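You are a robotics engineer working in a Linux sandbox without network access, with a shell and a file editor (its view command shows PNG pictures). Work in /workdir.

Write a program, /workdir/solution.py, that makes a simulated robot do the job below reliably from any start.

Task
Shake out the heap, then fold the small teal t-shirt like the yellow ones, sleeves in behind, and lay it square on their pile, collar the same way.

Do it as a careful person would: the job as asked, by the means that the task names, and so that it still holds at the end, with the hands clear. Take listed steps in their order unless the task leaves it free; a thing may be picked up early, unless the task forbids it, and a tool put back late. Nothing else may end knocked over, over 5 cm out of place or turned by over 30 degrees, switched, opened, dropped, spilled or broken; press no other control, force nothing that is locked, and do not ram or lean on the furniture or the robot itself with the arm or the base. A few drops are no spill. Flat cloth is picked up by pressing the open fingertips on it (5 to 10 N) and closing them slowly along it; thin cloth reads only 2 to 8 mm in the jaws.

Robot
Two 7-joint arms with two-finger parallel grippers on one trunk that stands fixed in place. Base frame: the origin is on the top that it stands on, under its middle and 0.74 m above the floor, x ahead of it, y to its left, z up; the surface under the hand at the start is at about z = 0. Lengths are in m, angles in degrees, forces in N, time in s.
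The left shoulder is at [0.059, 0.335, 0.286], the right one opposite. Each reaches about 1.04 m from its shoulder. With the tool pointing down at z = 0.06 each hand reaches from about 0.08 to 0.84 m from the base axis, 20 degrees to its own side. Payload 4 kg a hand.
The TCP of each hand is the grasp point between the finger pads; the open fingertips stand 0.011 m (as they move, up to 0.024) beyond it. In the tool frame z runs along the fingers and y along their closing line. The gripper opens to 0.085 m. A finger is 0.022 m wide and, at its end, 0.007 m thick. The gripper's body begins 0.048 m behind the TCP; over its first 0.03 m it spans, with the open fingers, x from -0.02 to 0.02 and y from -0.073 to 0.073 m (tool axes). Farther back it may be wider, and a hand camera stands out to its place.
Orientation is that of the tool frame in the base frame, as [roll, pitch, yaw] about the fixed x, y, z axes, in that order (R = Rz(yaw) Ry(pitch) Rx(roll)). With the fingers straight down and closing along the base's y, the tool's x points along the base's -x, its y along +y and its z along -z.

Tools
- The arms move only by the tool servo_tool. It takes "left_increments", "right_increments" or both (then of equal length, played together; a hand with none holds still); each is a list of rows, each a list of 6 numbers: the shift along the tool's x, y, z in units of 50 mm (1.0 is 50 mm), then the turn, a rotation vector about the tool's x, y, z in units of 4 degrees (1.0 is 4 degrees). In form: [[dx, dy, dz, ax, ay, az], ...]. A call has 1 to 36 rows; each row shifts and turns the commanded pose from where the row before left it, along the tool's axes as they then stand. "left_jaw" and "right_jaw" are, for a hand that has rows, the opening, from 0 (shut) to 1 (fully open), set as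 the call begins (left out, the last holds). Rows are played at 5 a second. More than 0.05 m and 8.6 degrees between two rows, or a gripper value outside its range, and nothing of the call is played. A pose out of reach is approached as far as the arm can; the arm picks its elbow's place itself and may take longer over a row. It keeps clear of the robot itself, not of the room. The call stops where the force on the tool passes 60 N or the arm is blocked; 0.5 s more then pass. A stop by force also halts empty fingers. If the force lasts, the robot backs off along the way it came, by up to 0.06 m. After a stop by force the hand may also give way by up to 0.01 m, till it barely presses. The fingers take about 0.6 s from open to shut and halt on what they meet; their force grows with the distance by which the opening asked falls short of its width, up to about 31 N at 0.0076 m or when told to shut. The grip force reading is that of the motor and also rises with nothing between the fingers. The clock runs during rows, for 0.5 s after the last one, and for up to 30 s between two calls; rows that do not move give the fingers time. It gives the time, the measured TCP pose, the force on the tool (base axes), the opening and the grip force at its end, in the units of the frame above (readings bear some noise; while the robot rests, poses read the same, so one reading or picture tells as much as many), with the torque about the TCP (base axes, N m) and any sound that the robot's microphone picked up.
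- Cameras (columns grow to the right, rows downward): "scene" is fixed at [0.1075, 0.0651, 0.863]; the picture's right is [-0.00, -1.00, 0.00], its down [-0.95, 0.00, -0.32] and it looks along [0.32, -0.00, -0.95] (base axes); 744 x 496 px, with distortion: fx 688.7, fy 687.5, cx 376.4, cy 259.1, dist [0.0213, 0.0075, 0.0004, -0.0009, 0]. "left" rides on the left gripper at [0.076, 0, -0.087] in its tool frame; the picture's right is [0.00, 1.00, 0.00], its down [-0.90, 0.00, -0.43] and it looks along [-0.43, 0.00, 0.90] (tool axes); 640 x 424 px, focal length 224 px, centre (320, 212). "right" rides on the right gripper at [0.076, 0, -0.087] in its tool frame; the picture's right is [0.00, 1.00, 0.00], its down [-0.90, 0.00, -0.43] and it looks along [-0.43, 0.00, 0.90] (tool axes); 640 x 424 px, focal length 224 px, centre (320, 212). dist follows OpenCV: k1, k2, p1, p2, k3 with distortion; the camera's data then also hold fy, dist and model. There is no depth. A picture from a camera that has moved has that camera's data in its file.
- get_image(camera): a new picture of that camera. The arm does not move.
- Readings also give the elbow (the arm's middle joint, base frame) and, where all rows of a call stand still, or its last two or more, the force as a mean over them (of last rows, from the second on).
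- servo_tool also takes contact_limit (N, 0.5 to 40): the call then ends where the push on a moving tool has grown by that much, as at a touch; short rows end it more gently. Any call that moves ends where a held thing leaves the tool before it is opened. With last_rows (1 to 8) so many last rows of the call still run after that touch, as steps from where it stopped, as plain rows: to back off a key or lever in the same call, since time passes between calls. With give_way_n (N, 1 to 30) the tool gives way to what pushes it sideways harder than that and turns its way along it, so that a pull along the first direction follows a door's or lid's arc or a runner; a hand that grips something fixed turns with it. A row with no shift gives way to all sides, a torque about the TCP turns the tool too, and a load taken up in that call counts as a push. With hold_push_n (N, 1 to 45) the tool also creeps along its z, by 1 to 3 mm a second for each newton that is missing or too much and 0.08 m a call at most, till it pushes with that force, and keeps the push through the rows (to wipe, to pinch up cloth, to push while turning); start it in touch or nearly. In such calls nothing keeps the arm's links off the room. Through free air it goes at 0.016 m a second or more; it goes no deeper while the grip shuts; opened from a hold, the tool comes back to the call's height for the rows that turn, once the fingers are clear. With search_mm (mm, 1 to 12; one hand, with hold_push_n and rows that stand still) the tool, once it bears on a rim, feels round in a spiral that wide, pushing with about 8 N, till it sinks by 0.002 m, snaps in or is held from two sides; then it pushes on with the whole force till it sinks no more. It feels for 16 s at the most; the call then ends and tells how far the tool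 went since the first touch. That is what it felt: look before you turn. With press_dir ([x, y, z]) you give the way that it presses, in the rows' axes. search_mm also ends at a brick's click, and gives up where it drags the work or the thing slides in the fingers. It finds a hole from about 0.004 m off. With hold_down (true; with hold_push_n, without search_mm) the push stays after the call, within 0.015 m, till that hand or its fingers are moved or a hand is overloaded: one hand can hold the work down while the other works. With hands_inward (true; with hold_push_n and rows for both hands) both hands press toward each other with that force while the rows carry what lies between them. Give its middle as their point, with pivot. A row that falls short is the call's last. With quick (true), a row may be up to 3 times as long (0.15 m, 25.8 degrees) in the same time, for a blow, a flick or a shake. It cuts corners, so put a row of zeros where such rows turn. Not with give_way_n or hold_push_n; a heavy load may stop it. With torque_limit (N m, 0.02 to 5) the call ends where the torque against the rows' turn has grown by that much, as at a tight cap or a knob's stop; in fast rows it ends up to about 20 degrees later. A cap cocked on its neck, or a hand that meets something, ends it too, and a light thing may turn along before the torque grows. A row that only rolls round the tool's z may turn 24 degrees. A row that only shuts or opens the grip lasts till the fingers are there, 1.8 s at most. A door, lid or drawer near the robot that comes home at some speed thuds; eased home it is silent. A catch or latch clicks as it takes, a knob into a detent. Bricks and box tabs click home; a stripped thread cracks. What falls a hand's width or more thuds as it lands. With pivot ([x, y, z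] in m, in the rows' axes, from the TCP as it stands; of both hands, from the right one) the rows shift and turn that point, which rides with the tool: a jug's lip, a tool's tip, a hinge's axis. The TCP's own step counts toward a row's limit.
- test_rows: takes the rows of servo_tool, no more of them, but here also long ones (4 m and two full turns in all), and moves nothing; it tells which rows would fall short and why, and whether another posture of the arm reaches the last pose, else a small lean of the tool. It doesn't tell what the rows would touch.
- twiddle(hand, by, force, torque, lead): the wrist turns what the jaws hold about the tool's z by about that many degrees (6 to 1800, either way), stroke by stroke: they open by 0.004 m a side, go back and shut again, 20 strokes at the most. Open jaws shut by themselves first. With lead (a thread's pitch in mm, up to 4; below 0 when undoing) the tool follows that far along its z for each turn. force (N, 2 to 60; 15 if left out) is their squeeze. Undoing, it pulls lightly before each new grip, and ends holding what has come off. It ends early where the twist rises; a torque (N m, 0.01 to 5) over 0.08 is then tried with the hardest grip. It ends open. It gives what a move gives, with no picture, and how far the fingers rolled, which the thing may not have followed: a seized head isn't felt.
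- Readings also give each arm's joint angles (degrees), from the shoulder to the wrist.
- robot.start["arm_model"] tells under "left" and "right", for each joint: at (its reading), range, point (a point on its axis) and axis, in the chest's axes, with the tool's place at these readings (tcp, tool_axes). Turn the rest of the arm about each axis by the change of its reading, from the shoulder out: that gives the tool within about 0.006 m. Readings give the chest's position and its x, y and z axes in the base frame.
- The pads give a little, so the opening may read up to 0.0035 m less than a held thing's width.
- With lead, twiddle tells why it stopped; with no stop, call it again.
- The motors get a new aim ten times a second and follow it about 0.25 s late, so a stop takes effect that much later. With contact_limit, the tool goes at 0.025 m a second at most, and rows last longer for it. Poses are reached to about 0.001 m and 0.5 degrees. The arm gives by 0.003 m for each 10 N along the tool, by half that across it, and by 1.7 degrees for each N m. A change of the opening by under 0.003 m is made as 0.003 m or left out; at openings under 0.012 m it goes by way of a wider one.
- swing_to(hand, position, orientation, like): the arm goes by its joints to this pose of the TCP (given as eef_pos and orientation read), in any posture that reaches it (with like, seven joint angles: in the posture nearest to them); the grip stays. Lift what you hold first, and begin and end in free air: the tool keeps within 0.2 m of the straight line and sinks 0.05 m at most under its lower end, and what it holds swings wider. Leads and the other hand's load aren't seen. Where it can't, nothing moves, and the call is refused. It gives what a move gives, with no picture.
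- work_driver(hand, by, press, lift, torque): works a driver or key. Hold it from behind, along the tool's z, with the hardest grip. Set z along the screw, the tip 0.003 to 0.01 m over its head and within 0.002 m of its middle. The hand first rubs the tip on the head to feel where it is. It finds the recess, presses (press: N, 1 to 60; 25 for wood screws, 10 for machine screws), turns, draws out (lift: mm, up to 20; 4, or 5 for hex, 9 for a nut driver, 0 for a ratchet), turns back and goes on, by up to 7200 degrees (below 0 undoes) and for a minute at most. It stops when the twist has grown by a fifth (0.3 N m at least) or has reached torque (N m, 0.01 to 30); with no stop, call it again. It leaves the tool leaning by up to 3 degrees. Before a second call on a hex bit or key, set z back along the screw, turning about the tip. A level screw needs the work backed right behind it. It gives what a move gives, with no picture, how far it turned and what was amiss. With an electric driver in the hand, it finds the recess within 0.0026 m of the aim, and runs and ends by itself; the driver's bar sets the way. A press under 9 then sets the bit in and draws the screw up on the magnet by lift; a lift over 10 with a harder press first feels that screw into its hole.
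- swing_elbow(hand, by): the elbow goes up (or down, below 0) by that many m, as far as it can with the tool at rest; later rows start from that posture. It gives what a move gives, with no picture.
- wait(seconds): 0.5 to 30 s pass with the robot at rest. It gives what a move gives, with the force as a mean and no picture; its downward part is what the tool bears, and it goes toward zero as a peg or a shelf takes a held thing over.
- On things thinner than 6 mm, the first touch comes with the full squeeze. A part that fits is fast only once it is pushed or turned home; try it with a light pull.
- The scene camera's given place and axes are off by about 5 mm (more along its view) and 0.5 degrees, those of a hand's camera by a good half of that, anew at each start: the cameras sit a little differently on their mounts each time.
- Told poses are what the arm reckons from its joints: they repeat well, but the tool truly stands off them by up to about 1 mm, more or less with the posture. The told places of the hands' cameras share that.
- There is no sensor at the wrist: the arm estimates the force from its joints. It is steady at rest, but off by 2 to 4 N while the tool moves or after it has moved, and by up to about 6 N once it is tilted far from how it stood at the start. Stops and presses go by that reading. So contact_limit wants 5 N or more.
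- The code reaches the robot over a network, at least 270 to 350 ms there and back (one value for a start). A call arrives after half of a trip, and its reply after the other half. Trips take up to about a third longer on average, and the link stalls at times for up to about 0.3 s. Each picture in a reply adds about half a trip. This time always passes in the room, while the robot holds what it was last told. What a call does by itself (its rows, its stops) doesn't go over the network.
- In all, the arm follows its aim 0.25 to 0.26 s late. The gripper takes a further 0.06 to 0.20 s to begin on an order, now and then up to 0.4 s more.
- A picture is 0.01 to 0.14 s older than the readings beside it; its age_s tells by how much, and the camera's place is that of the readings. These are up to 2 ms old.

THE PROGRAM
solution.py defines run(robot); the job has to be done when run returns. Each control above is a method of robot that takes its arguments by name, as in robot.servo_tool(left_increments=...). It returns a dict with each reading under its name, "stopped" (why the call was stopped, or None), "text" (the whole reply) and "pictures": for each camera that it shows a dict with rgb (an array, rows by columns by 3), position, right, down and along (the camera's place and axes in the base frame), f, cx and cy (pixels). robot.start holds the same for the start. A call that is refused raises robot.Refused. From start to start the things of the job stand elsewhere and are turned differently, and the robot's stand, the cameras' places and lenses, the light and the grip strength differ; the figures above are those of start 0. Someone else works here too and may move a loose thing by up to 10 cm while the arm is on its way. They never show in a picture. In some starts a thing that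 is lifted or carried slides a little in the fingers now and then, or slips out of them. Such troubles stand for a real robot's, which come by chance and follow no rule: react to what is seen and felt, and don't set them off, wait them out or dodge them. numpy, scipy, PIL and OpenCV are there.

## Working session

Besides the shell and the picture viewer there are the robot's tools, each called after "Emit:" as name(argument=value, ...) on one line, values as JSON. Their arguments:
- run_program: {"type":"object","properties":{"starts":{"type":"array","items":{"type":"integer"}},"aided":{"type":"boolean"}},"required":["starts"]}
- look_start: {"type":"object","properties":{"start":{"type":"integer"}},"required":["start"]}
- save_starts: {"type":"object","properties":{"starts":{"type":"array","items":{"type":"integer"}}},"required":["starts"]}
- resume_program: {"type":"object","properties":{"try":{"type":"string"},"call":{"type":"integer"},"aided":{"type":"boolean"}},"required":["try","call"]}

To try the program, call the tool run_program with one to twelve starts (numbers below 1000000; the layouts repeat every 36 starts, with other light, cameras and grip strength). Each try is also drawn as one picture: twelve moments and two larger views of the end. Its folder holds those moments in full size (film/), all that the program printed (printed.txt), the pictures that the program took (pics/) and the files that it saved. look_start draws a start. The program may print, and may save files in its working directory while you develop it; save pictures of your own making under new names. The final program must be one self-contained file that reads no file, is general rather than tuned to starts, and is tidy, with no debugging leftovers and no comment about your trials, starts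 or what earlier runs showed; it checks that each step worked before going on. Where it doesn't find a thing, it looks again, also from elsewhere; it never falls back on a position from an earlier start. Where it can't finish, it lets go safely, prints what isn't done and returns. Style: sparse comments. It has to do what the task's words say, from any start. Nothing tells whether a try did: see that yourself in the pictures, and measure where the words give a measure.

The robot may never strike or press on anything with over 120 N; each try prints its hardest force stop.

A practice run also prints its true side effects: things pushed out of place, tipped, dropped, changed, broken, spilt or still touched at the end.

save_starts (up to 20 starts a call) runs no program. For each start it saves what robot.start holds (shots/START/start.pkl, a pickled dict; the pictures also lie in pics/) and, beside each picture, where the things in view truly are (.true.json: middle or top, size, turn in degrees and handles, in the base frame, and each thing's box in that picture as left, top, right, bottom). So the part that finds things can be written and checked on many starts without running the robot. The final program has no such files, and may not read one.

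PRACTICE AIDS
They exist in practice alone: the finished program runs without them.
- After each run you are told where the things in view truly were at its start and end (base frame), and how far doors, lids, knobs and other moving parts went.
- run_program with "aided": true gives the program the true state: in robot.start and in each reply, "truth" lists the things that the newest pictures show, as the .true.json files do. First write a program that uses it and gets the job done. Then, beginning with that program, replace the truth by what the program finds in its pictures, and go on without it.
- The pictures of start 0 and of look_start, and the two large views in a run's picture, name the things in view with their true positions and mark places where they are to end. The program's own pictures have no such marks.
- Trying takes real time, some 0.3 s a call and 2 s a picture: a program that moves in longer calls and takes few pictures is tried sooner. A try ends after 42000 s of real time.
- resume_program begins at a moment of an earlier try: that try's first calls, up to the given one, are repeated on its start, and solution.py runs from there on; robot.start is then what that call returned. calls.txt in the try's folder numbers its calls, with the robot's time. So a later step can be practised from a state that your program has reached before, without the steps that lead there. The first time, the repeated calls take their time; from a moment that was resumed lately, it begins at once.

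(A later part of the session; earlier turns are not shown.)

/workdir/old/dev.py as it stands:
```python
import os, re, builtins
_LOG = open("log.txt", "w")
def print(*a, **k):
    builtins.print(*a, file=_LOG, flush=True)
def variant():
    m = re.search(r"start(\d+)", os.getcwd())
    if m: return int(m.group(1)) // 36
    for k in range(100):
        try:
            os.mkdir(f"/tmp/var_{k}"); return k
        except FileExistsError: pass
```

```bash
cd /workdir && ls && wc -l src/* && cat build.sh && cat src/a_head.py src/b_kin.py src/c_arms.py
```

```text
__pycache__
build.sh
old
pics
runs
shots
solution.py
src
start0
tmp
   68 src/a_head.py
  109 src/b_kin.py
  106 src/c_arms.py
  258 src/d_see.py
   31 src/dev.py
   85 src/e_plan.py
  108 src/f_site.py
  285 src/g_job.py
   12 src/x_survey.py
   17 src/x_t.py
 1079 total
cat src/[a-w]_*.py > solution.py
[ "$1" = dev ] && cat src/dev.py >> solution.py
python -m py_compile solution.py
"""Shake out the teal t-shirt, fold it and lay it on the pile of yellow ones.

A hand's pose is [x, y, z, yaw, lean_x, lean_y]: the place of the shut fingertips' lowest edge,
the heading of the tool's x and the way in which the fingers lean out of the vertical (degrees).
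"""
from collections import namedtuple
from itertools import combinations, permutations, product

import cv2
import numpy as np
from scipy import ndimage
from scipy.optimize import minimize
from scipy.spatial.transform import Rotation
from scipy.stats import theilslopes

HANDS = ("left", "right")
OTHER = {"left": "right", "right": "left"}
SIDE = {"left": 1, "right": -1}
BASES = {hand: np.array([0.06, 0.33 * SIDE[hand]]) for hand in HANDS}
SHOULDER_Z, UPPER_ARM, FOREARM, WRIST, FINGERTIP = 0.286, 0.421, 0.3144, 0.3095, 0.0248
FULL_OPENING = 0.085
CLEAR_Z = 0.13


class Trouble(Exception):
    """A step did not work; the job goes on from a fresh look."""


class Dropped(Trouble):
    """The cloth has left a hand."""


def first(items):
    return items[0]


def wrap(angle):
    return (angle + 180.0) % 360.0 - 180.0


def heading(v):
    return np.degrees(np.arctan2(v[..., 1], v[..., 0]))


def along(angle):
    return np.stack([np.cos(np.radians(angle)), np.sin(np.radians(angle))], -1)


def length(v):
    return np.linalg.norm(v, axis=-1)


def unit(v):
    return v / (length(v)[..., None] + 1e-12)


def turned(v, angle):
    return np.asarray(v, float) @ np.array([along(angle), along(angle + 90)])


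def pose(xy, z, yaw, lean=(0.0, 0.0)):
    return np.array([*xy, z, yaw, *lean], float)


def shifted(poses, xy=(0, 0), z=0.0):
    return {hand: q + pose(xy, z, 0) for hand, q in poses.items()}


# ---------------------------------------------------------------- what the arms can reach

HAND_BALLS = np.array([[0, 0, -0.005, 0.025], [0, 0.035, -0.07, 0.033], [0, -0.035, -0.07, 0.033],
                       [-0.01, 0, -0.13, 0.055], [0.078, 0, -0.10, 0.03], [0.045, 0, -0.17, 0.05],
                       [0, 0, -0.22, 0.045], [0, 0, -0.31, 0.055]])
RADII = np.r_[HAND_BALLS[:, 3], 0.045, 0.045, 0.05, 0.07, 0.05, 0.05, 0.05]
TRUNK_BALLS = [[0.01, 0, 0.03, 0.06], [0.01, 0, 0.1, 0.06]] + [[-0.02, 0, z, 0.03] for z in np.arange(0.2, 0.9, 0.08)]
BASE_BALLS = {hand: [[*BASES[hand], z, r] for z, r in ((0.03, 0.05), (0.1, 0.05), (0.17, 0.05), (0.27, 0.07))]
              for hand in HANDS}
FIXED_BALLS = {hand: np.array(TRUNK_BALLS + BASE_BALLS[OTHER[hand]]) for hand in HANDS}


def tool_frames(poses):
    """TCP places and tool axes of fingertip poses."""
    poses = np.atleast_2d(poses)
    (c, s), o = along(poses[:, 3]).T, np.zeros(len(poses))
    tilt = Rotation.from_rotvec(np.stack([poses[:, 5], -poses[:, 4], o], 1), degrees=True).as_matrix()
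    axes = tilt @ np.stack([c, s, o, s, -c, o, o, o, o - 1], 1).reshape(-1, 3, 3)
    tcp = poses[:, :3] - axes[:, :, 2] * FINGERTIP
    tcp[:, :2] += axes[:, :2, 0] * 0.0066 * np.clip(axes[:, 2:, 0] / 0.25, -1, 1)
    tcp[:, 2] += 0.011 * np.abs(axes[:, 2, 0])
    return tcp, axes


def unwound(hand, xy, yaw):
    out = heading(xy - BASES[hand])
    return out + wrap(yaw - out)


def gaps(first, first_radii, second, second_radii):
    """Least gap between each set of balls in first and each in second."""
    a, b = first.reshape(-1, 3).astype(np.float32), second.reshape(-1, 3).astype(np.float32)
    d = np.sqrt(np.maximum((a * a).sum(1)[:, None] + (b * b).sum(1) - 2 * a @ b.T, 0))
    d = d.reshape(len(first), -1, len(second), len(second_radii)) - first_radii[:, None, None].astype(np.float32)
    return (d.min(1) - second_radii).min(2)


def posture(hand, poses):
    """Room left to the arm's limits (m) and balls that cover the arm, with the elbow up."""
    def angle(a, b):
        return np.degrees(np.arccos(np.clip((a * b).sum(1), -1, 1)))

    poses = np.atleast_2d(poses)
    tcp, axes = tool_frames(poses)
    fingers, shoulder = axes[:, :, 2], np.append(BASES[hand], SHOULDER_Z)
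    wrist = tcp - fingers * WRIST
    v = wrist - shoulder
    reach, radius, out = length(v), length(v[:, :2]), unit(v * [1, 1, 0])
    cosine = (UPPER_ARM ** 2 + reach ** 2 - FOREARM ** 2) / (2 * UPPER_ARM * reach)
    rise = (np.arctan2(v[:, 2], radius) + np.arccos(np.clip(cosine, -1, 1)))[:, None]
    elbow = shoulder + UPPER_ARM * (out * np.cos(rise) + np.sin(rise) * [0, 0, 1])
    forearm = unit(wrist - elbow)
    hinge = unit(np.cross(forearm, fingers))
    j5, j6 = angle(hinge, out[:, [1, 0, 2]] * [-1, 1, 0]), angle(forearm, fingers)
    j7 = angle(np.cross(fingers, hinge), axes[:, :, 0])
    wound = np.abs(poses[:, 3] - heading(poses[:, :2] - BASES[hand]))
    balls = tcp[:, None] + HAND_BALLS[:, :3] @ axes.transpose(0, 2, 1)
    to_base = (length(balls[:, :, :2] - BASES[hand]) - HAND_BALLS[:, 3]).min(1) - 0.07
    to_table = (balls[:, 1:, 2] - HAND_BALLS[1:, 3]).min(1) - 0.025
    links = [wrist + (elbow - wrist) * t for t in (0.25, 0.5, 0.75, 1)]
    links += [elbow + (shoulder - elbow) * t for t in (0.25, 0.5, 0.75)]
    balls, fixed = np.concatenate([balls, np.stack(links, 1)], 1), FIXED_BALLS[hand]
    to_trunk = gaps(balls, RADII, fixed[None, :, :3], fixed[:, 3])[:, 0] - 0.01
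    room = np.min([0.722 - reach, reach - 0.262, radius - 0.15, to_base, to_table, to_trunk, 0.002 * (112 - j6),
                   0.002 * (j6 - 10), 0.001 * (125 - j5), 0.001 * (150 - j7), 0.001 * (155 - wound)], 0)
    return room, balls


def strain(room):
    return np.maximum(0.03 - room, 0) ** 2 * 1500 + np.maximum(-room, 0) * 300


def path_strain(path):
    (room_l, balls_l), (room_r, balls_r) = (posture(hand, [poses[hand] for poses in path]) for hand in HANDS)
    return strain(room_l) + strain(room_r) + strain(np.diag(gaps(balls_l, RADII, balls_r, RADII)) - 0.005)


def swing(start, goal, steps=8):
    """Poses from start to goal, each hand going round its arm's base."""
    def polar(hand, q):
        out = heading(q[:2] - BASES[hand])
        return np.array([out, length(q[:2] - BASES[hand]), q[2], q[3] - out, *turned(q[4:], -out)])

    def between(hand, t):
        p = polar(hand, start[hand]) * (1 - t) + polar(hand, goal[hand]) * t
        return pose(BASES[hand] + along(p[0]) * p[1], p[2], p[3] + p[0], turned(p[4:], p[0]))

    return [{hand: between(hand, k / steps) for hand in HANDS} for k in range(1, steps + 1)]


def aside(hand):
    return pose(BASES[hand] + 0.38 * along(25 * SIDE[hand]), 0.36, 25 * SIDE[hand])


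def view_pose(hand, target, height, turn=0.0):
    """Cost and pose that show the target in the part of the picture which the fingers leave free."""
    out = heading(target - BASES[hand])
    options, costs = [], []
    for slant, lower in product(range(-24, 45, 4), (0, 0.05, 0.1, 0.15)):
        q = pose((0, 0), 0, out + turn, along(out) * slant + along(out + turn) * 8.5)
        (tcp,), (axes,) = tool_frames(q)
        camera = np.append(target - along(out) * (height - lower) * np.tan(np.radians(slant)), height - lower)
        q[:3] = camera - tcp - axes @ [0.076, 0, -0.087]
        options.append(q)
        costs.append((slant / 30) ** 2 + lower * 10)
    costs = costs + strain(posture(hand, options)[0])
    return costs.min(), options[costs.argmin()]


# ---------------------------------------------------------------- moving

class Arms:
    def __init__(self, robot):
        self.robot = robot
        self.read(robot.start)

    def read(self, reply):
        self.reply, self.at = reply, {}
        for hand in HANDS:
            axes = Rotation.from_euler("xyz", reply[hand + "_orientation"], degrees=True).as_matrix()
            lean = unit(axes[:2, 2]) * np.degrees(np.arccos(np.clip(-axes[2, 2], -1, 1)))
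            yaw = heading(Rotation.from_rotvec([-lean[1], lean[0], 0], degrees=True).apply(axes[:, 0]))
            q = pose((0, 0), 0, yaw, lean)
            q[:3] = reply[hand + "_eef_pos"] - tool_frames(q)[0][0]
            by_joint = heading(q[:2] - BASES[hand]) - SIDE[hand] * reply[hand + "_joint angles"][6]
            q[3] = by_joint + wrap(yaw - by_joint)
            self.at[hand] = q

    def width(self, hand):
        return self.reply[hand + "_width"]

    def force(self, hand):
        return np.array(self.reply[hand + "_contact_force"])

    def picture(self, camera):
        return self.robot.get_image(camera=camera)["pictures"][camera]

    def play(self, path, jaw=None, **options):
        """Run a path of poses, one for each row."""
        for first in range(0, len(path), 36):
            part, call = path[first:first + 36], dict(options)
            for hand in part[0]:
                tcp, axes = tool_frames([self.at[hand]] + [poses[hand] for poses in part])
                back = axes[:-1].transpose(0, 2, 1)
                shifts = (back @ np.diff(tcp, axis=0)[:, :, None])[:, :, 0]
                turns = Rotation.from_matrix(back @ axes[1:]).as_rotvec(degrees=True)
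                call[hand + "_increments"] = np.c_[shifts / 0.05, turns / 4].tolist()
                if length(shifts).max() > 0.0495 or length(turns).max() > 8.5:
                    call["quick"] = True
                if jaw is not None:
                    call[hand + "_jaw"] = jaw / FULL_OPENING
            try:
                self.read(self.robot.servo_tool(**call))
            except self.robot.Refused as refusal:
                raise Trouble(f"a move was refused: {refusal}")
            stopped = self.reply["stopped"]
            if stopped:
                raise (Dropped if "left the tool" in stopped else Trouble)(stopped)
            if any(length(q[:3] - self.at[hand][:3]) > 0.025 for hand, q in part[-1].items()):
                raise Trouble("a hand fell short of its aim")

    def move(self, *stops, step=0.04, turn=8.0, jaw=None):
        """Go straight from stop to stop."""
        path, last = [], self.at
        for stop in stops:
            change = {hand: stop[hand] - last[hand] for hand in stop}
            rows = int(np.ceil(max(max(length(d[:3]) / step, length(d[3:]) * 1.1 / turn, 1) for d in change.values())))
            path += [{hand: last[hand] + change[hand] * k / rows for hand in stop} for k in range(1, rows + 1)]
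            last = stop
        self.play(path, jaw)

    def stay(self, rows, jaw=None, hands=HANDS, **options):
        self.play([{hand: self.at[hand] for hand in hands}] * rows, jaw, **options)

    def rise(self):
        if min(q[2] for q in self.at.values()) < CLEAR_Z - 0.01:
            self.move({hand: pose(q[:2], max(q[2], CLEAR_Z), q[3], q[4:]) for hand, q in self.at.items()})

    def travel(self, goal, jaw=None):
        """Take the empty hands through free air, by a way that keeps the arms apart."""
        self.rise()
        start, goal, rest = self.at, {**self.at, **goal}, {hand: aside(hand) for hand in HANDS}
        routes = [[goal], [rest, goal]]
        for hand in HANDS:
            other = OTHER[hand]
            routes += [[{**start, hand: goal[hand]}, goal], [{**goal, other: rest[other]}, goal],
                       [{**start, other: rest[other]}, goal],
                       [{**start, other: rest[other]}, {**goal, other: rest[other]}, goal],
                       [{**start, hand: rest[hand]}, rest, {**goal, other: rest[other]}, goal]]
        paths = [sum((swing(a, b) for a, b in zip([start] + route, route)), []) for route in routes]
        path = min(paths, key=lambda p: path_strain(p).max() + 0.03 * len(p))
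        try:
            self.move(*path, step=0.1, turn=20, jaw=jaw)
        except Trouble:
            if self.reply["stopped"]:
                raise
            self.swing_by_joints(rest)
            self.swing_by_joints(goal)

    def swing_by_joints(self, goal):
        for hand in HANDS + HANDS[:1]:
            if np.abs(goal[hand] - self.at[hand])[:3].max() > 0.005 or abs(goal[hand][3] - self.at[hand][3]) > 3:
                (tcp,), (axes,) = tool_frames(goal[hand])
                out = heading(tcp[:2] - BASES[hand])
                like = [-out, 20, 0, 90, 0, 70, SIDE[hand] * (out - goal[hand][3])]
                try:
                    self.read(self.robot.swing_to(
                        hand=hand, position=tcp.tolist(), like=[float(a) for a in like],
                        orientation=Rotation.from_matrix(axes).as_euler("xyz", degrees=True).tolist()))
                except self.robot.Refused:
                    continue
        if any(length(goal[hand][:3] - self.at[hand][:3]) > 0.02 for hand in HANDS):
            raise Trouble("the arms found no way to their next place")
```

```bash
cd /workdir && cat src/d_see.py
```

```text
# ---------------------------------------------------------------- seeing

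CELL = 0.0025
CORNER = np.array([-0.05, -0.85])
GRID = CORNER + CELL * np.moveaxis(np.mgrid[:400, :680], 0, -1)
PILE_TOP = 0.042


def mirrored(half):
    return np.array(half + [(u, -v) for u, v in half[::-1] if v])


def resampled(line, step):
    run = np.r_[0, np.cumsum(length(np.diff(line, axis=0)))]
    marks = np.linspace(0, run[-1], int(run[-1] / step) + 2)
    return np.c_[np.interp(marks, run, line[:, 0]), np.interp(marks, run, line[:, 1])]


def closed(line):
    return np.r_[line, line[:1]]


# Outlines as (towards the collar, to the left): a folded shirt from its middle, an open one from its hem.
FOLDED = mirrored([(0.094, 0), (0.097, 0.03), (0.104, 0.049), (0.092, 0.058), (0.082, 0.088), (0, 0.089),
                   (-0.1, 0.082), (-0.11, 0.072), (-0.112, 0)])
NECKLINE = mirrored([(0.08, -0.053), (0.06, -0.045), (0.045, -0.03), (0.036, 0)])
SPREAD = mirrored([(0.422, 0), (0.435, 0.047), (0.42, 0.058), (0.385, 0.16), (0.35, 0.21), (0.265, 0.185),
                   (0.265, 0.16), (0, 0.16), (0, 0)])


COLLAR_MARKS = resampled(mirrored([(0.41, -0.08), (0.42, -0.058), (0.435, -0.047), (0.422, 0)]), 0.01)
HEM_MARKS = resampled(mirrored([(0.24, -0.16), (0, -0.16)]), 0.02)


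class Frame(namedtuple("Frame", "origin angle")):
    def world(self, points):
        return self.origin + turned(points, self.angle)

    def local(self, points):
        return turned(points - self.origin, -self.angle)


def sample(raster, points):
    cells = np.moveaxis((np.atleast_2d(points) - CORNER) / CELL, -1, 0)
    return ndimage.map_coordinates(raster, cells, order=1, output=float, mode="nearest")


def filled(polygon):
    cells = np.round((polygon - CORNER) / CELL).astype(np.int32)[:, ::-1]
    return cv2.fillPoly(np.zeros(GRID.shape[:2], np.uint8), [cells.copy()], 1) > 0


def depth(mask):
    """How far each cell lies inside the mask (m); below 0 outside."""
    inside, outside = (cv2.distanceTransform(m.astype(np.uint8), cv2.DIST_L2, 5) for m in (mask, ~mask))
    return np.clip(np.where(mask, inside - 0.5, 0.5 - outside), -1e4, 1e4) * CELL


def grown(mask, by):
    return depth(mask) > -by


def main_part(mask, weight=1.0):
    labels, count = ndimage.label(mask)
    return labels == np.bincount(labels.ravel(), (mask * weight).ravel())[1:].argmax() + 1 if count else mask


def project(picture, points):
    d = points - picture["position"]
    ahead = np.maximum(d @ picture["along"], 1e-3)
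    x, y = d @ picture["right"] / ahead, d @ picture["down"] / ahead
    if picture.get("dist") is not None:
        k1, k2, p1, p2, k3 = picture["dist"]
        r = np.minimum(x * x + y * y, 1.5)
        gain = 1 + k1 * r + k2 * r ** 2 + k3 * r ** 3
        x, y = x * gain + 2 * p1 * x * y + p2 * (r + 2 * x * x), y * gain + p1 * (r + 2 * y * y) + 2 * p2 * x * y
    return picture["f"] * x + picture["cx"], picture.get("fy", picture["f"]) * y + picture["cy"]


def colours(picture, points, on_hand=True):
    """The picture's colours at a raster of points, and which of them it shows."""
    u, v = (np.clip(w, -9, 9999).astype(np.float32) for w in project(picture, points))
    rows, columns = picture["rgb"].shape[:2]
    seen = (u > 1) & (u < columns - 2) & (v > 1) & (v < rows - 2)
    if on_hand:
        seen &= v < picture["cy"] + 18 + np.maximum(np.abs(u - picture["cx"]) - 115, 0)
    return cv2.remap(np.asarray(picture["rgb"], np.float32), u, v, cv2.INTER_LINEAR), seen


def from_above(picture, z, on_hand=True):
    return colours(picture, np.dstack([GRID, np.full(GRID.shape[:2], z)]), on_hand)


def tealness(rgb):
    red, green, blue = np.moveaxis(cv2.GaussianBlur(rgb, (0, 0), 0.7), -1, 0)
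    return 0.6 * green + 0.35 * blue - red - 4


def find_table(pictures):
    """The table is the bright area on which all pictures agree, up to its straight edges."""
    bright, dark = np.zeros((2, *GRID.shape[:2]), bool)
    near = length(GRID - [0.3, 0]) < 0.2
    for picture in pictures:
        rgb, seen = from_above(picture, 0)
        red, green, blue = np.moveaxis(cv2.GaussianBlur(rgb, (0, 0), 1), -1, 0)
        light = green > 0.6 * np.percentile(green[seen & near], 70)
        bright |= seen & light
        dark |= seen & ~light & (tealness(rgb) < 0)
    core = grown(main_part(grown(bright & ~dark, -0.06)), 0.06)
    border, table = dark & grown(core, 0.004), np.ones_like(core)
    for _ in range(5):
        lines = cv2.HoughLines(border.astype(np.uint8), 2, np.radians(0.5), 100)
        if lines is None:
            break
        offset, angle = lines[0].ravel()[:2]
        beyond = (GRID - CORNER) @ [np.sin(angle), np.cos(angle)] - offset * CELL
        beyond *= -np.sign(beyond[core].mean())
        border &= np.abs(beyond) > 0.02
        if (beyond[core] > 0).mean() < 0.1:
            table &= beyond < 0
    return table & grown(core, 0.3)


def pile_evidence(picture, table, on_hand=True):
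    """Rasters of edges towards yellow (two) and of dark seams."""
    rgb, seen = from_above(picture, PILE_TOP - 0.004, on_hand)
    red, green, blue = np.moveaxis(cv2.GaussianBlur(rgb, (0, 0), 1.3), -1, 0)
    hue = np.degrees(np.arctan2(1.732 * (green - blue), np.maximum(2 * red - green - blue, 1)))
    slope = np.array(np.gradient(hue + 0.2 * (green - blue)))
    seams = np.tanh((cv2.GaussianBlur(green + blue, (0, 0), 4) - green - blue) / 10)
    usable = grown(seen & table & (tealness(rgb) < 0), -0.008)
    return np.array([*(slope / np.sqrt((slope ** 2).sum(0) + 2.0)), seams], np.float32) * usable


def pile_marks():
    rim, seam = resampled(closed(FOLDED), 0.005), resampled(NECKLINE, 0.005)
    return (rim[1:] + rim[:-1]) / 2, turned(unit(np.diff(rim, axis=0)), 90), seam


def pile_score(evidence, frame):
    rim, inward, seam = pile_marks()
    rim, inward = frame.world(rim), turned(inward, frame.angle)
    edges = sample(evidence[0], rim) * inward[:, 0] + sample(evidence[1], rim) * inward[:, 1]
    return edges.mean() + 0.2 * sample(evidence[2], frame.world(seam)).mean()


def refined(score, frame, reach=1, tries=150):
    """The nearby frame with the highest score, after that score."""
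    def moved(p):
        return Frame(frame.origin + p[:2] * 0.005, frame.angle + p[2] * 2)

    best = minimize(lambda p: -score(moved(p)), np.zeros(3), method="Nelder-Mead",
                    options=dict(initial_simplex=np.eye(4, 3, -1) * reach, xatol=0.03, fatol=1, maxfev=tries))
    return -best.fun, moved(best.x)


def find_pile(evidence):
    """Score, lead over the opposite collar direction, and frame of the best match to a folded shirt."""
    rim, inward, _ = pile_marks()
    soft = [cv2.GaussianBlur(layer, (0, 0), 1.5)[::2, ::2] for layer in evidence[:2]]
    peaks = []
    for angle in range(0, 360, 8):
        cells = tuple(np.round(turned(rim, angle) / (2 * CELL)).astype(int).T + 30)
        match = 0
        for layer, weights in zip(soft, turned(inward, angle).T):
            kernel = np.zeros((61, 61), np.float32)
            np.add.at(kernel, cells, weights)
            match = match + cv2.filter2D(layer, -1, kernel, borderType=cv2.BORDER_CONSTANT)
        peaks.append((match.max(), angle, GRID[::2, ::2].reshape(-1, 2)[match.argmax()]))
    fits = [refined(lambda f: pile_score(evidence, f), Frame(place - along(angle) * flip / 180 * 0.015, angle + flip))
            for _, angle, place in sorted(peaks, key=first)[-3:] for flip in (0, 180)]
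    score, frame = max(fits, key=first)
    return score, score - max(s for s, f in fits if abs(wrap(f.angle - frame.angle)) > 60), frame


Corner = namedtuple("Corner", "place inward turn")


class Cloth:
    """The teal shirt as seen from above."""

    def __init__(self, picture, table, z=0.005):
        rgb, seen = from_above(picture, z)
        strength = tealness(rgb)
        teal = seen & (strength > 0) & grown(table, 0.04)
        teal &= main_part(grown(teal, 0.004), np.maximum(strength, 0))
        self.mask = grown(grown(ndimage.binary_fill_holes(teal), -0.003), 0.003)
        self.area = self.mask.sum() * CELL ** 2
        self.found = self.area > 0.008
        if self.found:
            self.whole = bool(seen[grown(self.mask, 0.008)].all())
            self.depth = depth(self.mask)
            self.pattern = self.mask & (strength < -8)
            rim = max(cv2.findContours(self.mask.astype(np.uint8), cv2.RETR_EXTERNAL, cv2.CHAIN_APPROX_NONE)[0], key=len)
            rim = resampled(closed(CORNER + CELL * rim[:, 0, ::-1]), CELL)[:-1]
            self.rim = ndimage.gaussian_filter1d(rim, 1, axis=0, mode="wrap")
            self.middle = (rim.min(0) + rim.max(0)) / 2

    def shows_print(self):
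        return self.pattern.sum() * CELL ** 2 > 0.001

    def covers(self, frame, u, v):
        """The share of a rectangle in the frame that is cloth."""
        points = np.array(list(product(np.linspace(*u, 10), np.linspace(*v, 10))))
        return (sample(self.depth, frame.world(points)) > 0).mean()

    def corners(self):
        """Place, inward direction and turn (degrees) of each corner that sticks out."""
        ahead, behind = unit(np.roll(self.rim, -10, 0) - self.rim), unit(np.roll(self.rim, 10, 0) - self.rim)
        inward = unit(ahead + behind)
        turn = np.degrees(np.arccos(np.clip(-(ahead * behind).sum(1), -1, 1)))
        turn *= sample(self.depth, self.rim + 0.008 * inward) > 0
        peaks = (turn == ndimage.maximum_filter1d(turn, 17, mode="wrap")) & (turn > 25)
        return [Corner(self.rim[i], inward[i], turn[i]) for i in np.flatnonzero(peaks)]

    def misfit(self, frame, points, cap=0.015):
        return np.minimum(np.abs(sample(self.depth, frame.world(points))), cap)

    def fit(self, frame, points):
        return refined(lambda f: -self.misfit(f, points).mean(), frame, 2)[1]

    def hems(self):
        """Straight edges of the body's width with two square corners: (flaw, frame, half width), best first."""
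        found = []
        for p, q in permutations([corner for corner in self.corners() if corner.turn > 45], 2):
            half = length(p.place - q.place) / 2
            if 0.11 < half < 0.175:
                frame = Frame((p.place + q.place) / 2, heading(p.place - q.place) - 90)
                flaw = self.misfit(frame, np.linspace((0, -half), (0, half), 20), 0.04).mean() / 0.012
                flaw += abs(half + 0.003 - BODY_HALF) / 0.035 + (abs(p.turn - 85) + abs(q.turn - 85)) / 100
                flaw += 5 * (1 - self.covers(frame, (0.02, 0.18), (0.015 - half, half - 0.015)))
                flaw += sum(self.covers(frame, (0, 0.16), (side * (half + 0.02), side * (half + 0.05))) for side in (1, -1))
                found.append((flaw, frame, half))
        return sorted(found, key=first)

    def edge(self, frame, side, u):
        """How far the cloth reaches to one side of the frame's axis, at each u."""
        v = np.arange(0, 0.3, 0.001)
        points = np.stack(np.broadcast_arrays(np.reshape(u, (-1, 1)), side * v), -1)
        return np.squeeze(((sample(self.depth, frame.world(points)) > 0) * v).max(1))

    def ends(self, frame, v):
        """Where the cloth begins and ends along the frame's axis, at each v."""
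        u = np.arange(-0.3, 0.6, 0.001)
        points = np.stack(np.broadcast_arrays(u, np.reshape(v, (-1, 1))), -1)
        inside = sample(self.depth, frame.world(points)) > 0
        return u[inside.argmax(1)], u[::-1][inside[:, ::-1].argmax(1)]

    def squared(self, frame, span):
        """The frame along the middle of a strip, from its near end, with the strip's half width and length."""
        u = np.linspace(*span, 25)
        left, right = self.edge(frame, 1, u), self.edge(frame, -1, u)
        slope, offset = theilslopes((left - right) / 2, u)[:2]
        frame = Frame(frame.world((0, offset)), frame.angle + np.degrees(slope))
        near, far = self.ends(frame, np.linspace(-0.07, 0.07, 29))
        return Frame(frame.world((np.median(near), 0)), frame.angle), np.median(left + right) / 2, far.max() - np.median(near)
```

```bash
cd /workdir && cat src/e_plan.py src/f_site.py
```

```text
# ---------------------------------------------------------------- planning for two hands

# Two grips at a height; the fingers may be tilted about the line between them by one of the tilts.
Hold = namedtuple("Hold", "a b z tilts")
Plan = namedtuple("Plan", "cost hands legs")
UPRIGHT, SCOOP, NEAR_UPRIGHT, ANY_TILT = (0,), (10, 18), (-15, 0, 15), (-36, -18, 0, 18, 36)
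ORDERS = (HANDS, HANDS[::-1])


def hold_across(frame, u, half, z, tilts=ANY_TILT):
    return Hold(*frame.world([(u, half), (u, -half)]), z, tilts)


def held(at, hands):
    return Hold(at[hands[0]][:2], at[hands[1]][:2], at[hands[0]][2], ANY_TILT)


def hand_options(hand, place, hold, inward, yaws, keep):
    """For each yaw the best few poses of one hand, with their costs and balls."""
    slant, tilt = np.array(list(product((-30, -15, 0, 10, 20, 30, 40), hold.tilts))).T
    leans = np.outer(slant, inward) + np.outer(tilt, along(heading(hold.a - hold.b) - 90))
    poses = np.array([pose(place, hold.z, yaw, lean) for yaw in yaws for lean in leans])
    room, balls = posture(hand, poses)
    liking = ((slant - 5) / 35) ** 2 * (0.3 if hold.tilts == ANY_TILT else 1)
    liking += ((tilt - hold.tilts[len(hold.tilts) // 2]) / 45) ** 2
    costs = strain(room).reshape(len(yaws), -1) + liking
    best = (costs.argsort(1)[:, :keep] + np.arange(len(yaws))[:, None] * len(leans)).ravel()
    return poses[best], costs.ravel()[best], balls[best]


def in_between(first, second, hands):
    """Holds that lead up to the second one without crossing the arms."""
    def state(hold):
        line = (hold.a - hold.b) * SIDE[hands[0]]
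        return np.array([*(hold.a + hold.b) / 2, hold.z, wrap(heading(line) - 90), length(line) / 2])

    start, change = state(first), state(second) - state(first)
    count = int(max(length(change[:3]) / 0.15, abs(change[3]) / 25)) + 1
    states = [start + change * k / count for k in range(1, count)]
    return [hold_across(Frame(s[:2], s[3]), 0, s[4] * SIDE[hands[0]], s[2]) for s in states] + [second]


def plan_holds(holds, hands, dense=True, at=None, keep=7):
    """Poses for holds[i] and the way there are legs[i]; hands[0] has grip a. With at, the grips are taken already."""
    legs = [holds[:1]] + [in_between(a, b, hands) if dense else [b] for a, b in zip(holds, holds[1:])]
    offsets, steps = {}, []
    for hold in sum(legs, []):
        places = dict(zip(hands, hold[:2]))
        facing = wrap(heading(places["left"] - places["right"]) - 90)
        options = []
        for hand in HANDS:
            if hand not in offsets:
                yaws = [at[hand][3]] if at else [unwound(hand, places[hand], facing + turn) for turn in (90, -90)]
                offsets[hand] = np.array(yaws) - facing
            inward = unit(places[OTHER[hand]] - places[hand])
            options.append(hand_options(hand, places[hand], hold, inward, facing + offsets[hand], keep))
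        (left, cost_l, balls_l), (right, cost_r, balls_r) = options
        costs = cost_l[:, None] + cost_r + strain(gaps(balls_l, RADII, balls_r, RADII) - 0.005)
        costs = costs.reshape(-1, keep, len(right) // keep, keep).transpose(0, 2, 1, 3)
        steps.append((left.reshape(-1, keep, 6), right.reshape(-1, keep, 6), costs))
    totals = sum(costs.min((2, 3)) for _, _, costs in steps)
    i, j = np.unravel_index(totals.argmin(), totals.shape)
    if not dense:
        return Plan(totals[i, j], hands, None)
    path = iter(smoothest([(np.array(list(product(left[i], right[j]))), costs[i, j].ravel()) for left, right, costs in steps]))
    return Plan(totals[i, j], hands, [[dict(zip(HANDS, next(path))) for _ in leg] for leg in legs])


def smoothest(steps):
    """Pick one pair of poses from each step, so that the costs and the changes of lean stay small."""
    total, links = steps[0][1], []
    for (before, _), (pairs, costs) in zip(steps, steps[1:]):
        sums = total[:, None] + (((before[:, None, :, 4:] - pairs[:, :, 4:]) / 40) ** 2).sum((2, 3))
        links.append(sums.argmin(0))
        total = sums.min(0) + costs
    picks = [total.argmin()]
    for link in links[::-1]:
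        picks.append(link[picks[-1]])
    return [pairs[pick] for (pairs, _), pick in zip(steps, picks[::-1])]


def best_plan(holds, dense=True):
    return min((plan_holds(holds, hands, dense) for hands in ORDERS), key=lambda plan: plan.cost)


# ---------------------------------------------------------------- where to work

BODY_HALF, BODY_LENGTH = 0.16, 0.435
FOLDED_HALF, FOLDED_LENGTH = 0.09, 0.222
INSET = 0.012
HEM_HANG = 0.415
SIDE_LOOP, END_LOOP = 0.016, 0.024
PACKET_GRIP = 0.068


def side_fold(frame, side, hem=(INSET, 0.148), sleeve=(0.345, 0.18), half=FOLDED_HALF):
    grips = np.array([hem, sleeve])
    ends = grips * [1, -1] + [0, 2 * half + SIDE_LOOP]
    return [Hold(*frame.world(grips * [1, side]), 0, UPRIGHT), Hold(*frame.world(ends * [1, side]), 0.012, NEAR_UPRIGHT)]


def half_fold(frame, half=FOLDED_HALF, total=BODY_LENGTH):
    end = 2 * (total - FOLDED_LENGTH) - INSET - END_LOOP
    return [hold_across(frame, INSET, half - 0.015, 0, UPRIGHT), hold_across(frame, end, half - 0.015, 0.014, NEAR_UPRIGHT)]


def onto_pile(pile, half=PACKET_GRIP, size=FOLDED_LENGTH):
    """The packet hangs from its fold, brushes the pile's collar end and is drawn out over the pile."""
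    end = 0.01 - size / 2
    return [hold_across(pile, end + 0.22, -half, 0.29), hold_across(pile, end + 0.235, -half, 0.22),
            hold_across(pile, end + 0.185, -half, 0.2), hold_across(pile, end + 0.045, -half, PILE_TOP + 0.028),
            hold_across(pile, end, -half, PILE_TOP + 0.014, (25, 10, -5, -15, -22, -30))]


def laying(frame, half, hang):
    """Draw hanging cloth out on the table, so that the hands end at the frame's origin."""
    return [hold_across(frame, hang + 0.035, half, hang), hold_across(frame, 0.005, half, 0.015, NEAR_UPRIGHT)]


class Room:
    """The free part of the table, and the best places on it for each step."""

    def __init__(self, table, pile):
        self.table, self.pile, self.fold_sites = table, pile, {}
        edge, stack = depth(table), -depth(filled(pile.world(FOLDED)))
        robot = np.min([length(GRID - [0.01, 0]) - 0.06] + [length(GRID - base) - 0.05 for base in BASES.values()], 0)
        self.for_cloth = np.min([edge + 0.025, stack - 0.015, robot - 0.01], 0)
        self.for_fingers = np.min([edge - 0.022, stack - 0.035, robot - 0.03], 0)

    def crowding(self, origins, angle, cloth, grips):
        rooms = [sample(free, np.atleast_2d(origins)[:, None] + turned(points, angle)).min(1)
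                 for free, points in ((self.for_cloth, cloth), (self.for_fingers, grips))]
        return 2 * sum(strain(room) for room in rooms)

    def search(self, outline, grips, costs, tries, polish=0):
        """The frame where the outline and grips have room and the sum of the costs is least, after that sum."""
        def total(frame, limit=np.inf):
            value = self.crowding(*frame, cloth, grips)[0]
            for cost in costs:
                value += cost(frame) if value < limit else 10
            return value

        rim = resampled(closed(outline), 0.04)
        middle = rim.mean(0)
        cloth = np.r_[outline, rim, (rim[::4] + middle) / 2]
        cells = np.array(list(product(np.arange(0.25, 0.6, 0.06), np.arange(-0.36, 0.37, 0.06))))
        places = cells[:, None] + list(product((0, -0.02, 0.02), repeat=2))
        options = []
        for angle in range(-180, 180, 15):
            origins = places - turned(middle, angle)
            crowd = self.crowding(origins.reshape(-1, 2), angle, cloth, grips).reshape(len(cells), -1)
            rank = crowd.min(1) + 15 * length(cells - [0.4, 0])
            options += [(rank[i], Frame(origins[i, k], angle)) for i, k in enumerate(crowd.argmin(1))]
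        found, limit = [], np.inf
        for _, frame in sorted(options, key=first)[:tries]:
            found.append((total(frame, limit), frame))
            limit = min(limit, found[-1][0] + 3 * polish)
        for _, frame in sorted(found, key=first)[:polish]:
            score, frame = refined(lambda f: -total(f), frame, 3, 50)
            found.append((-score, frame))
        return min(found, key=first)

    def fold_site(self, hands):
        """Where hands that hold the hem in this order best lay the shirt face down, after its cost."""
        if hands not in self.fold_sites:
            place = onto_pile(self.pile)[1::3]
            fold = BODY_LENGTH - FOLDED_LENGTH
            costs = [lambda f: plan_holds(laying(f, 0.148, HEM_HANG), hands, False).cost,
                     lambda f: best_plan(side_fold(f, 1), False).cost,
                     lambda f: best_plan(side_fold(f, -1), False).cost,
                     lambda f: best_plan(half_fold(f), False).cost,
                     lambda f: best_plan([hold_across(f, fold, PACKET_GRIP, 0.01, SCOOP)] + place, False).cost]
            self.fold_sites[hands] = self.search(SPREAD, mirrored([(0.345, 0.175), (INSET, 0.148)]), costs, 300, 2)
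        return self.fold_sites[hands]

    def lay_site(self, at, half, hang, holding, swap=False):
        """Cost, frame and order of hands for laying out what is held, to be taken up again by other corners."""
        sites = []
        for hands in ORDERS:
            if swap:
                outline, grips = SPREAD, mirrored([(INSET, half)])
            elif len(holding) == 2:
                outline, grips = mirrored([(hang, 0.17), (0.1, 0.18), (0, half + 0.01)]), mirrored([(hang, 0.15)])
            else:
                line = [0, half if holding[0] == hands[0] else -half]
                outline, grips = mirrored([(hang + 0.03, 0.08), (0, 0.03)]) + line, np.array([(0, 0), (hang, 0)]) + line
            regrips = [hands[::-1]] if swap else ORDERS
            costs = [lambda f: plan_holds([held(at, hands)] + laying(f, half, hang), hands, False, at).cost,
                     lambda f: min(plan_holds([Hold(*f.world(grips), 0, UPRIGHT)], order, False).cost for order in regrips)]
            sites.append((*self.search(outline, grips, costs, 120), hands))
        return min(sites, key=first)
```

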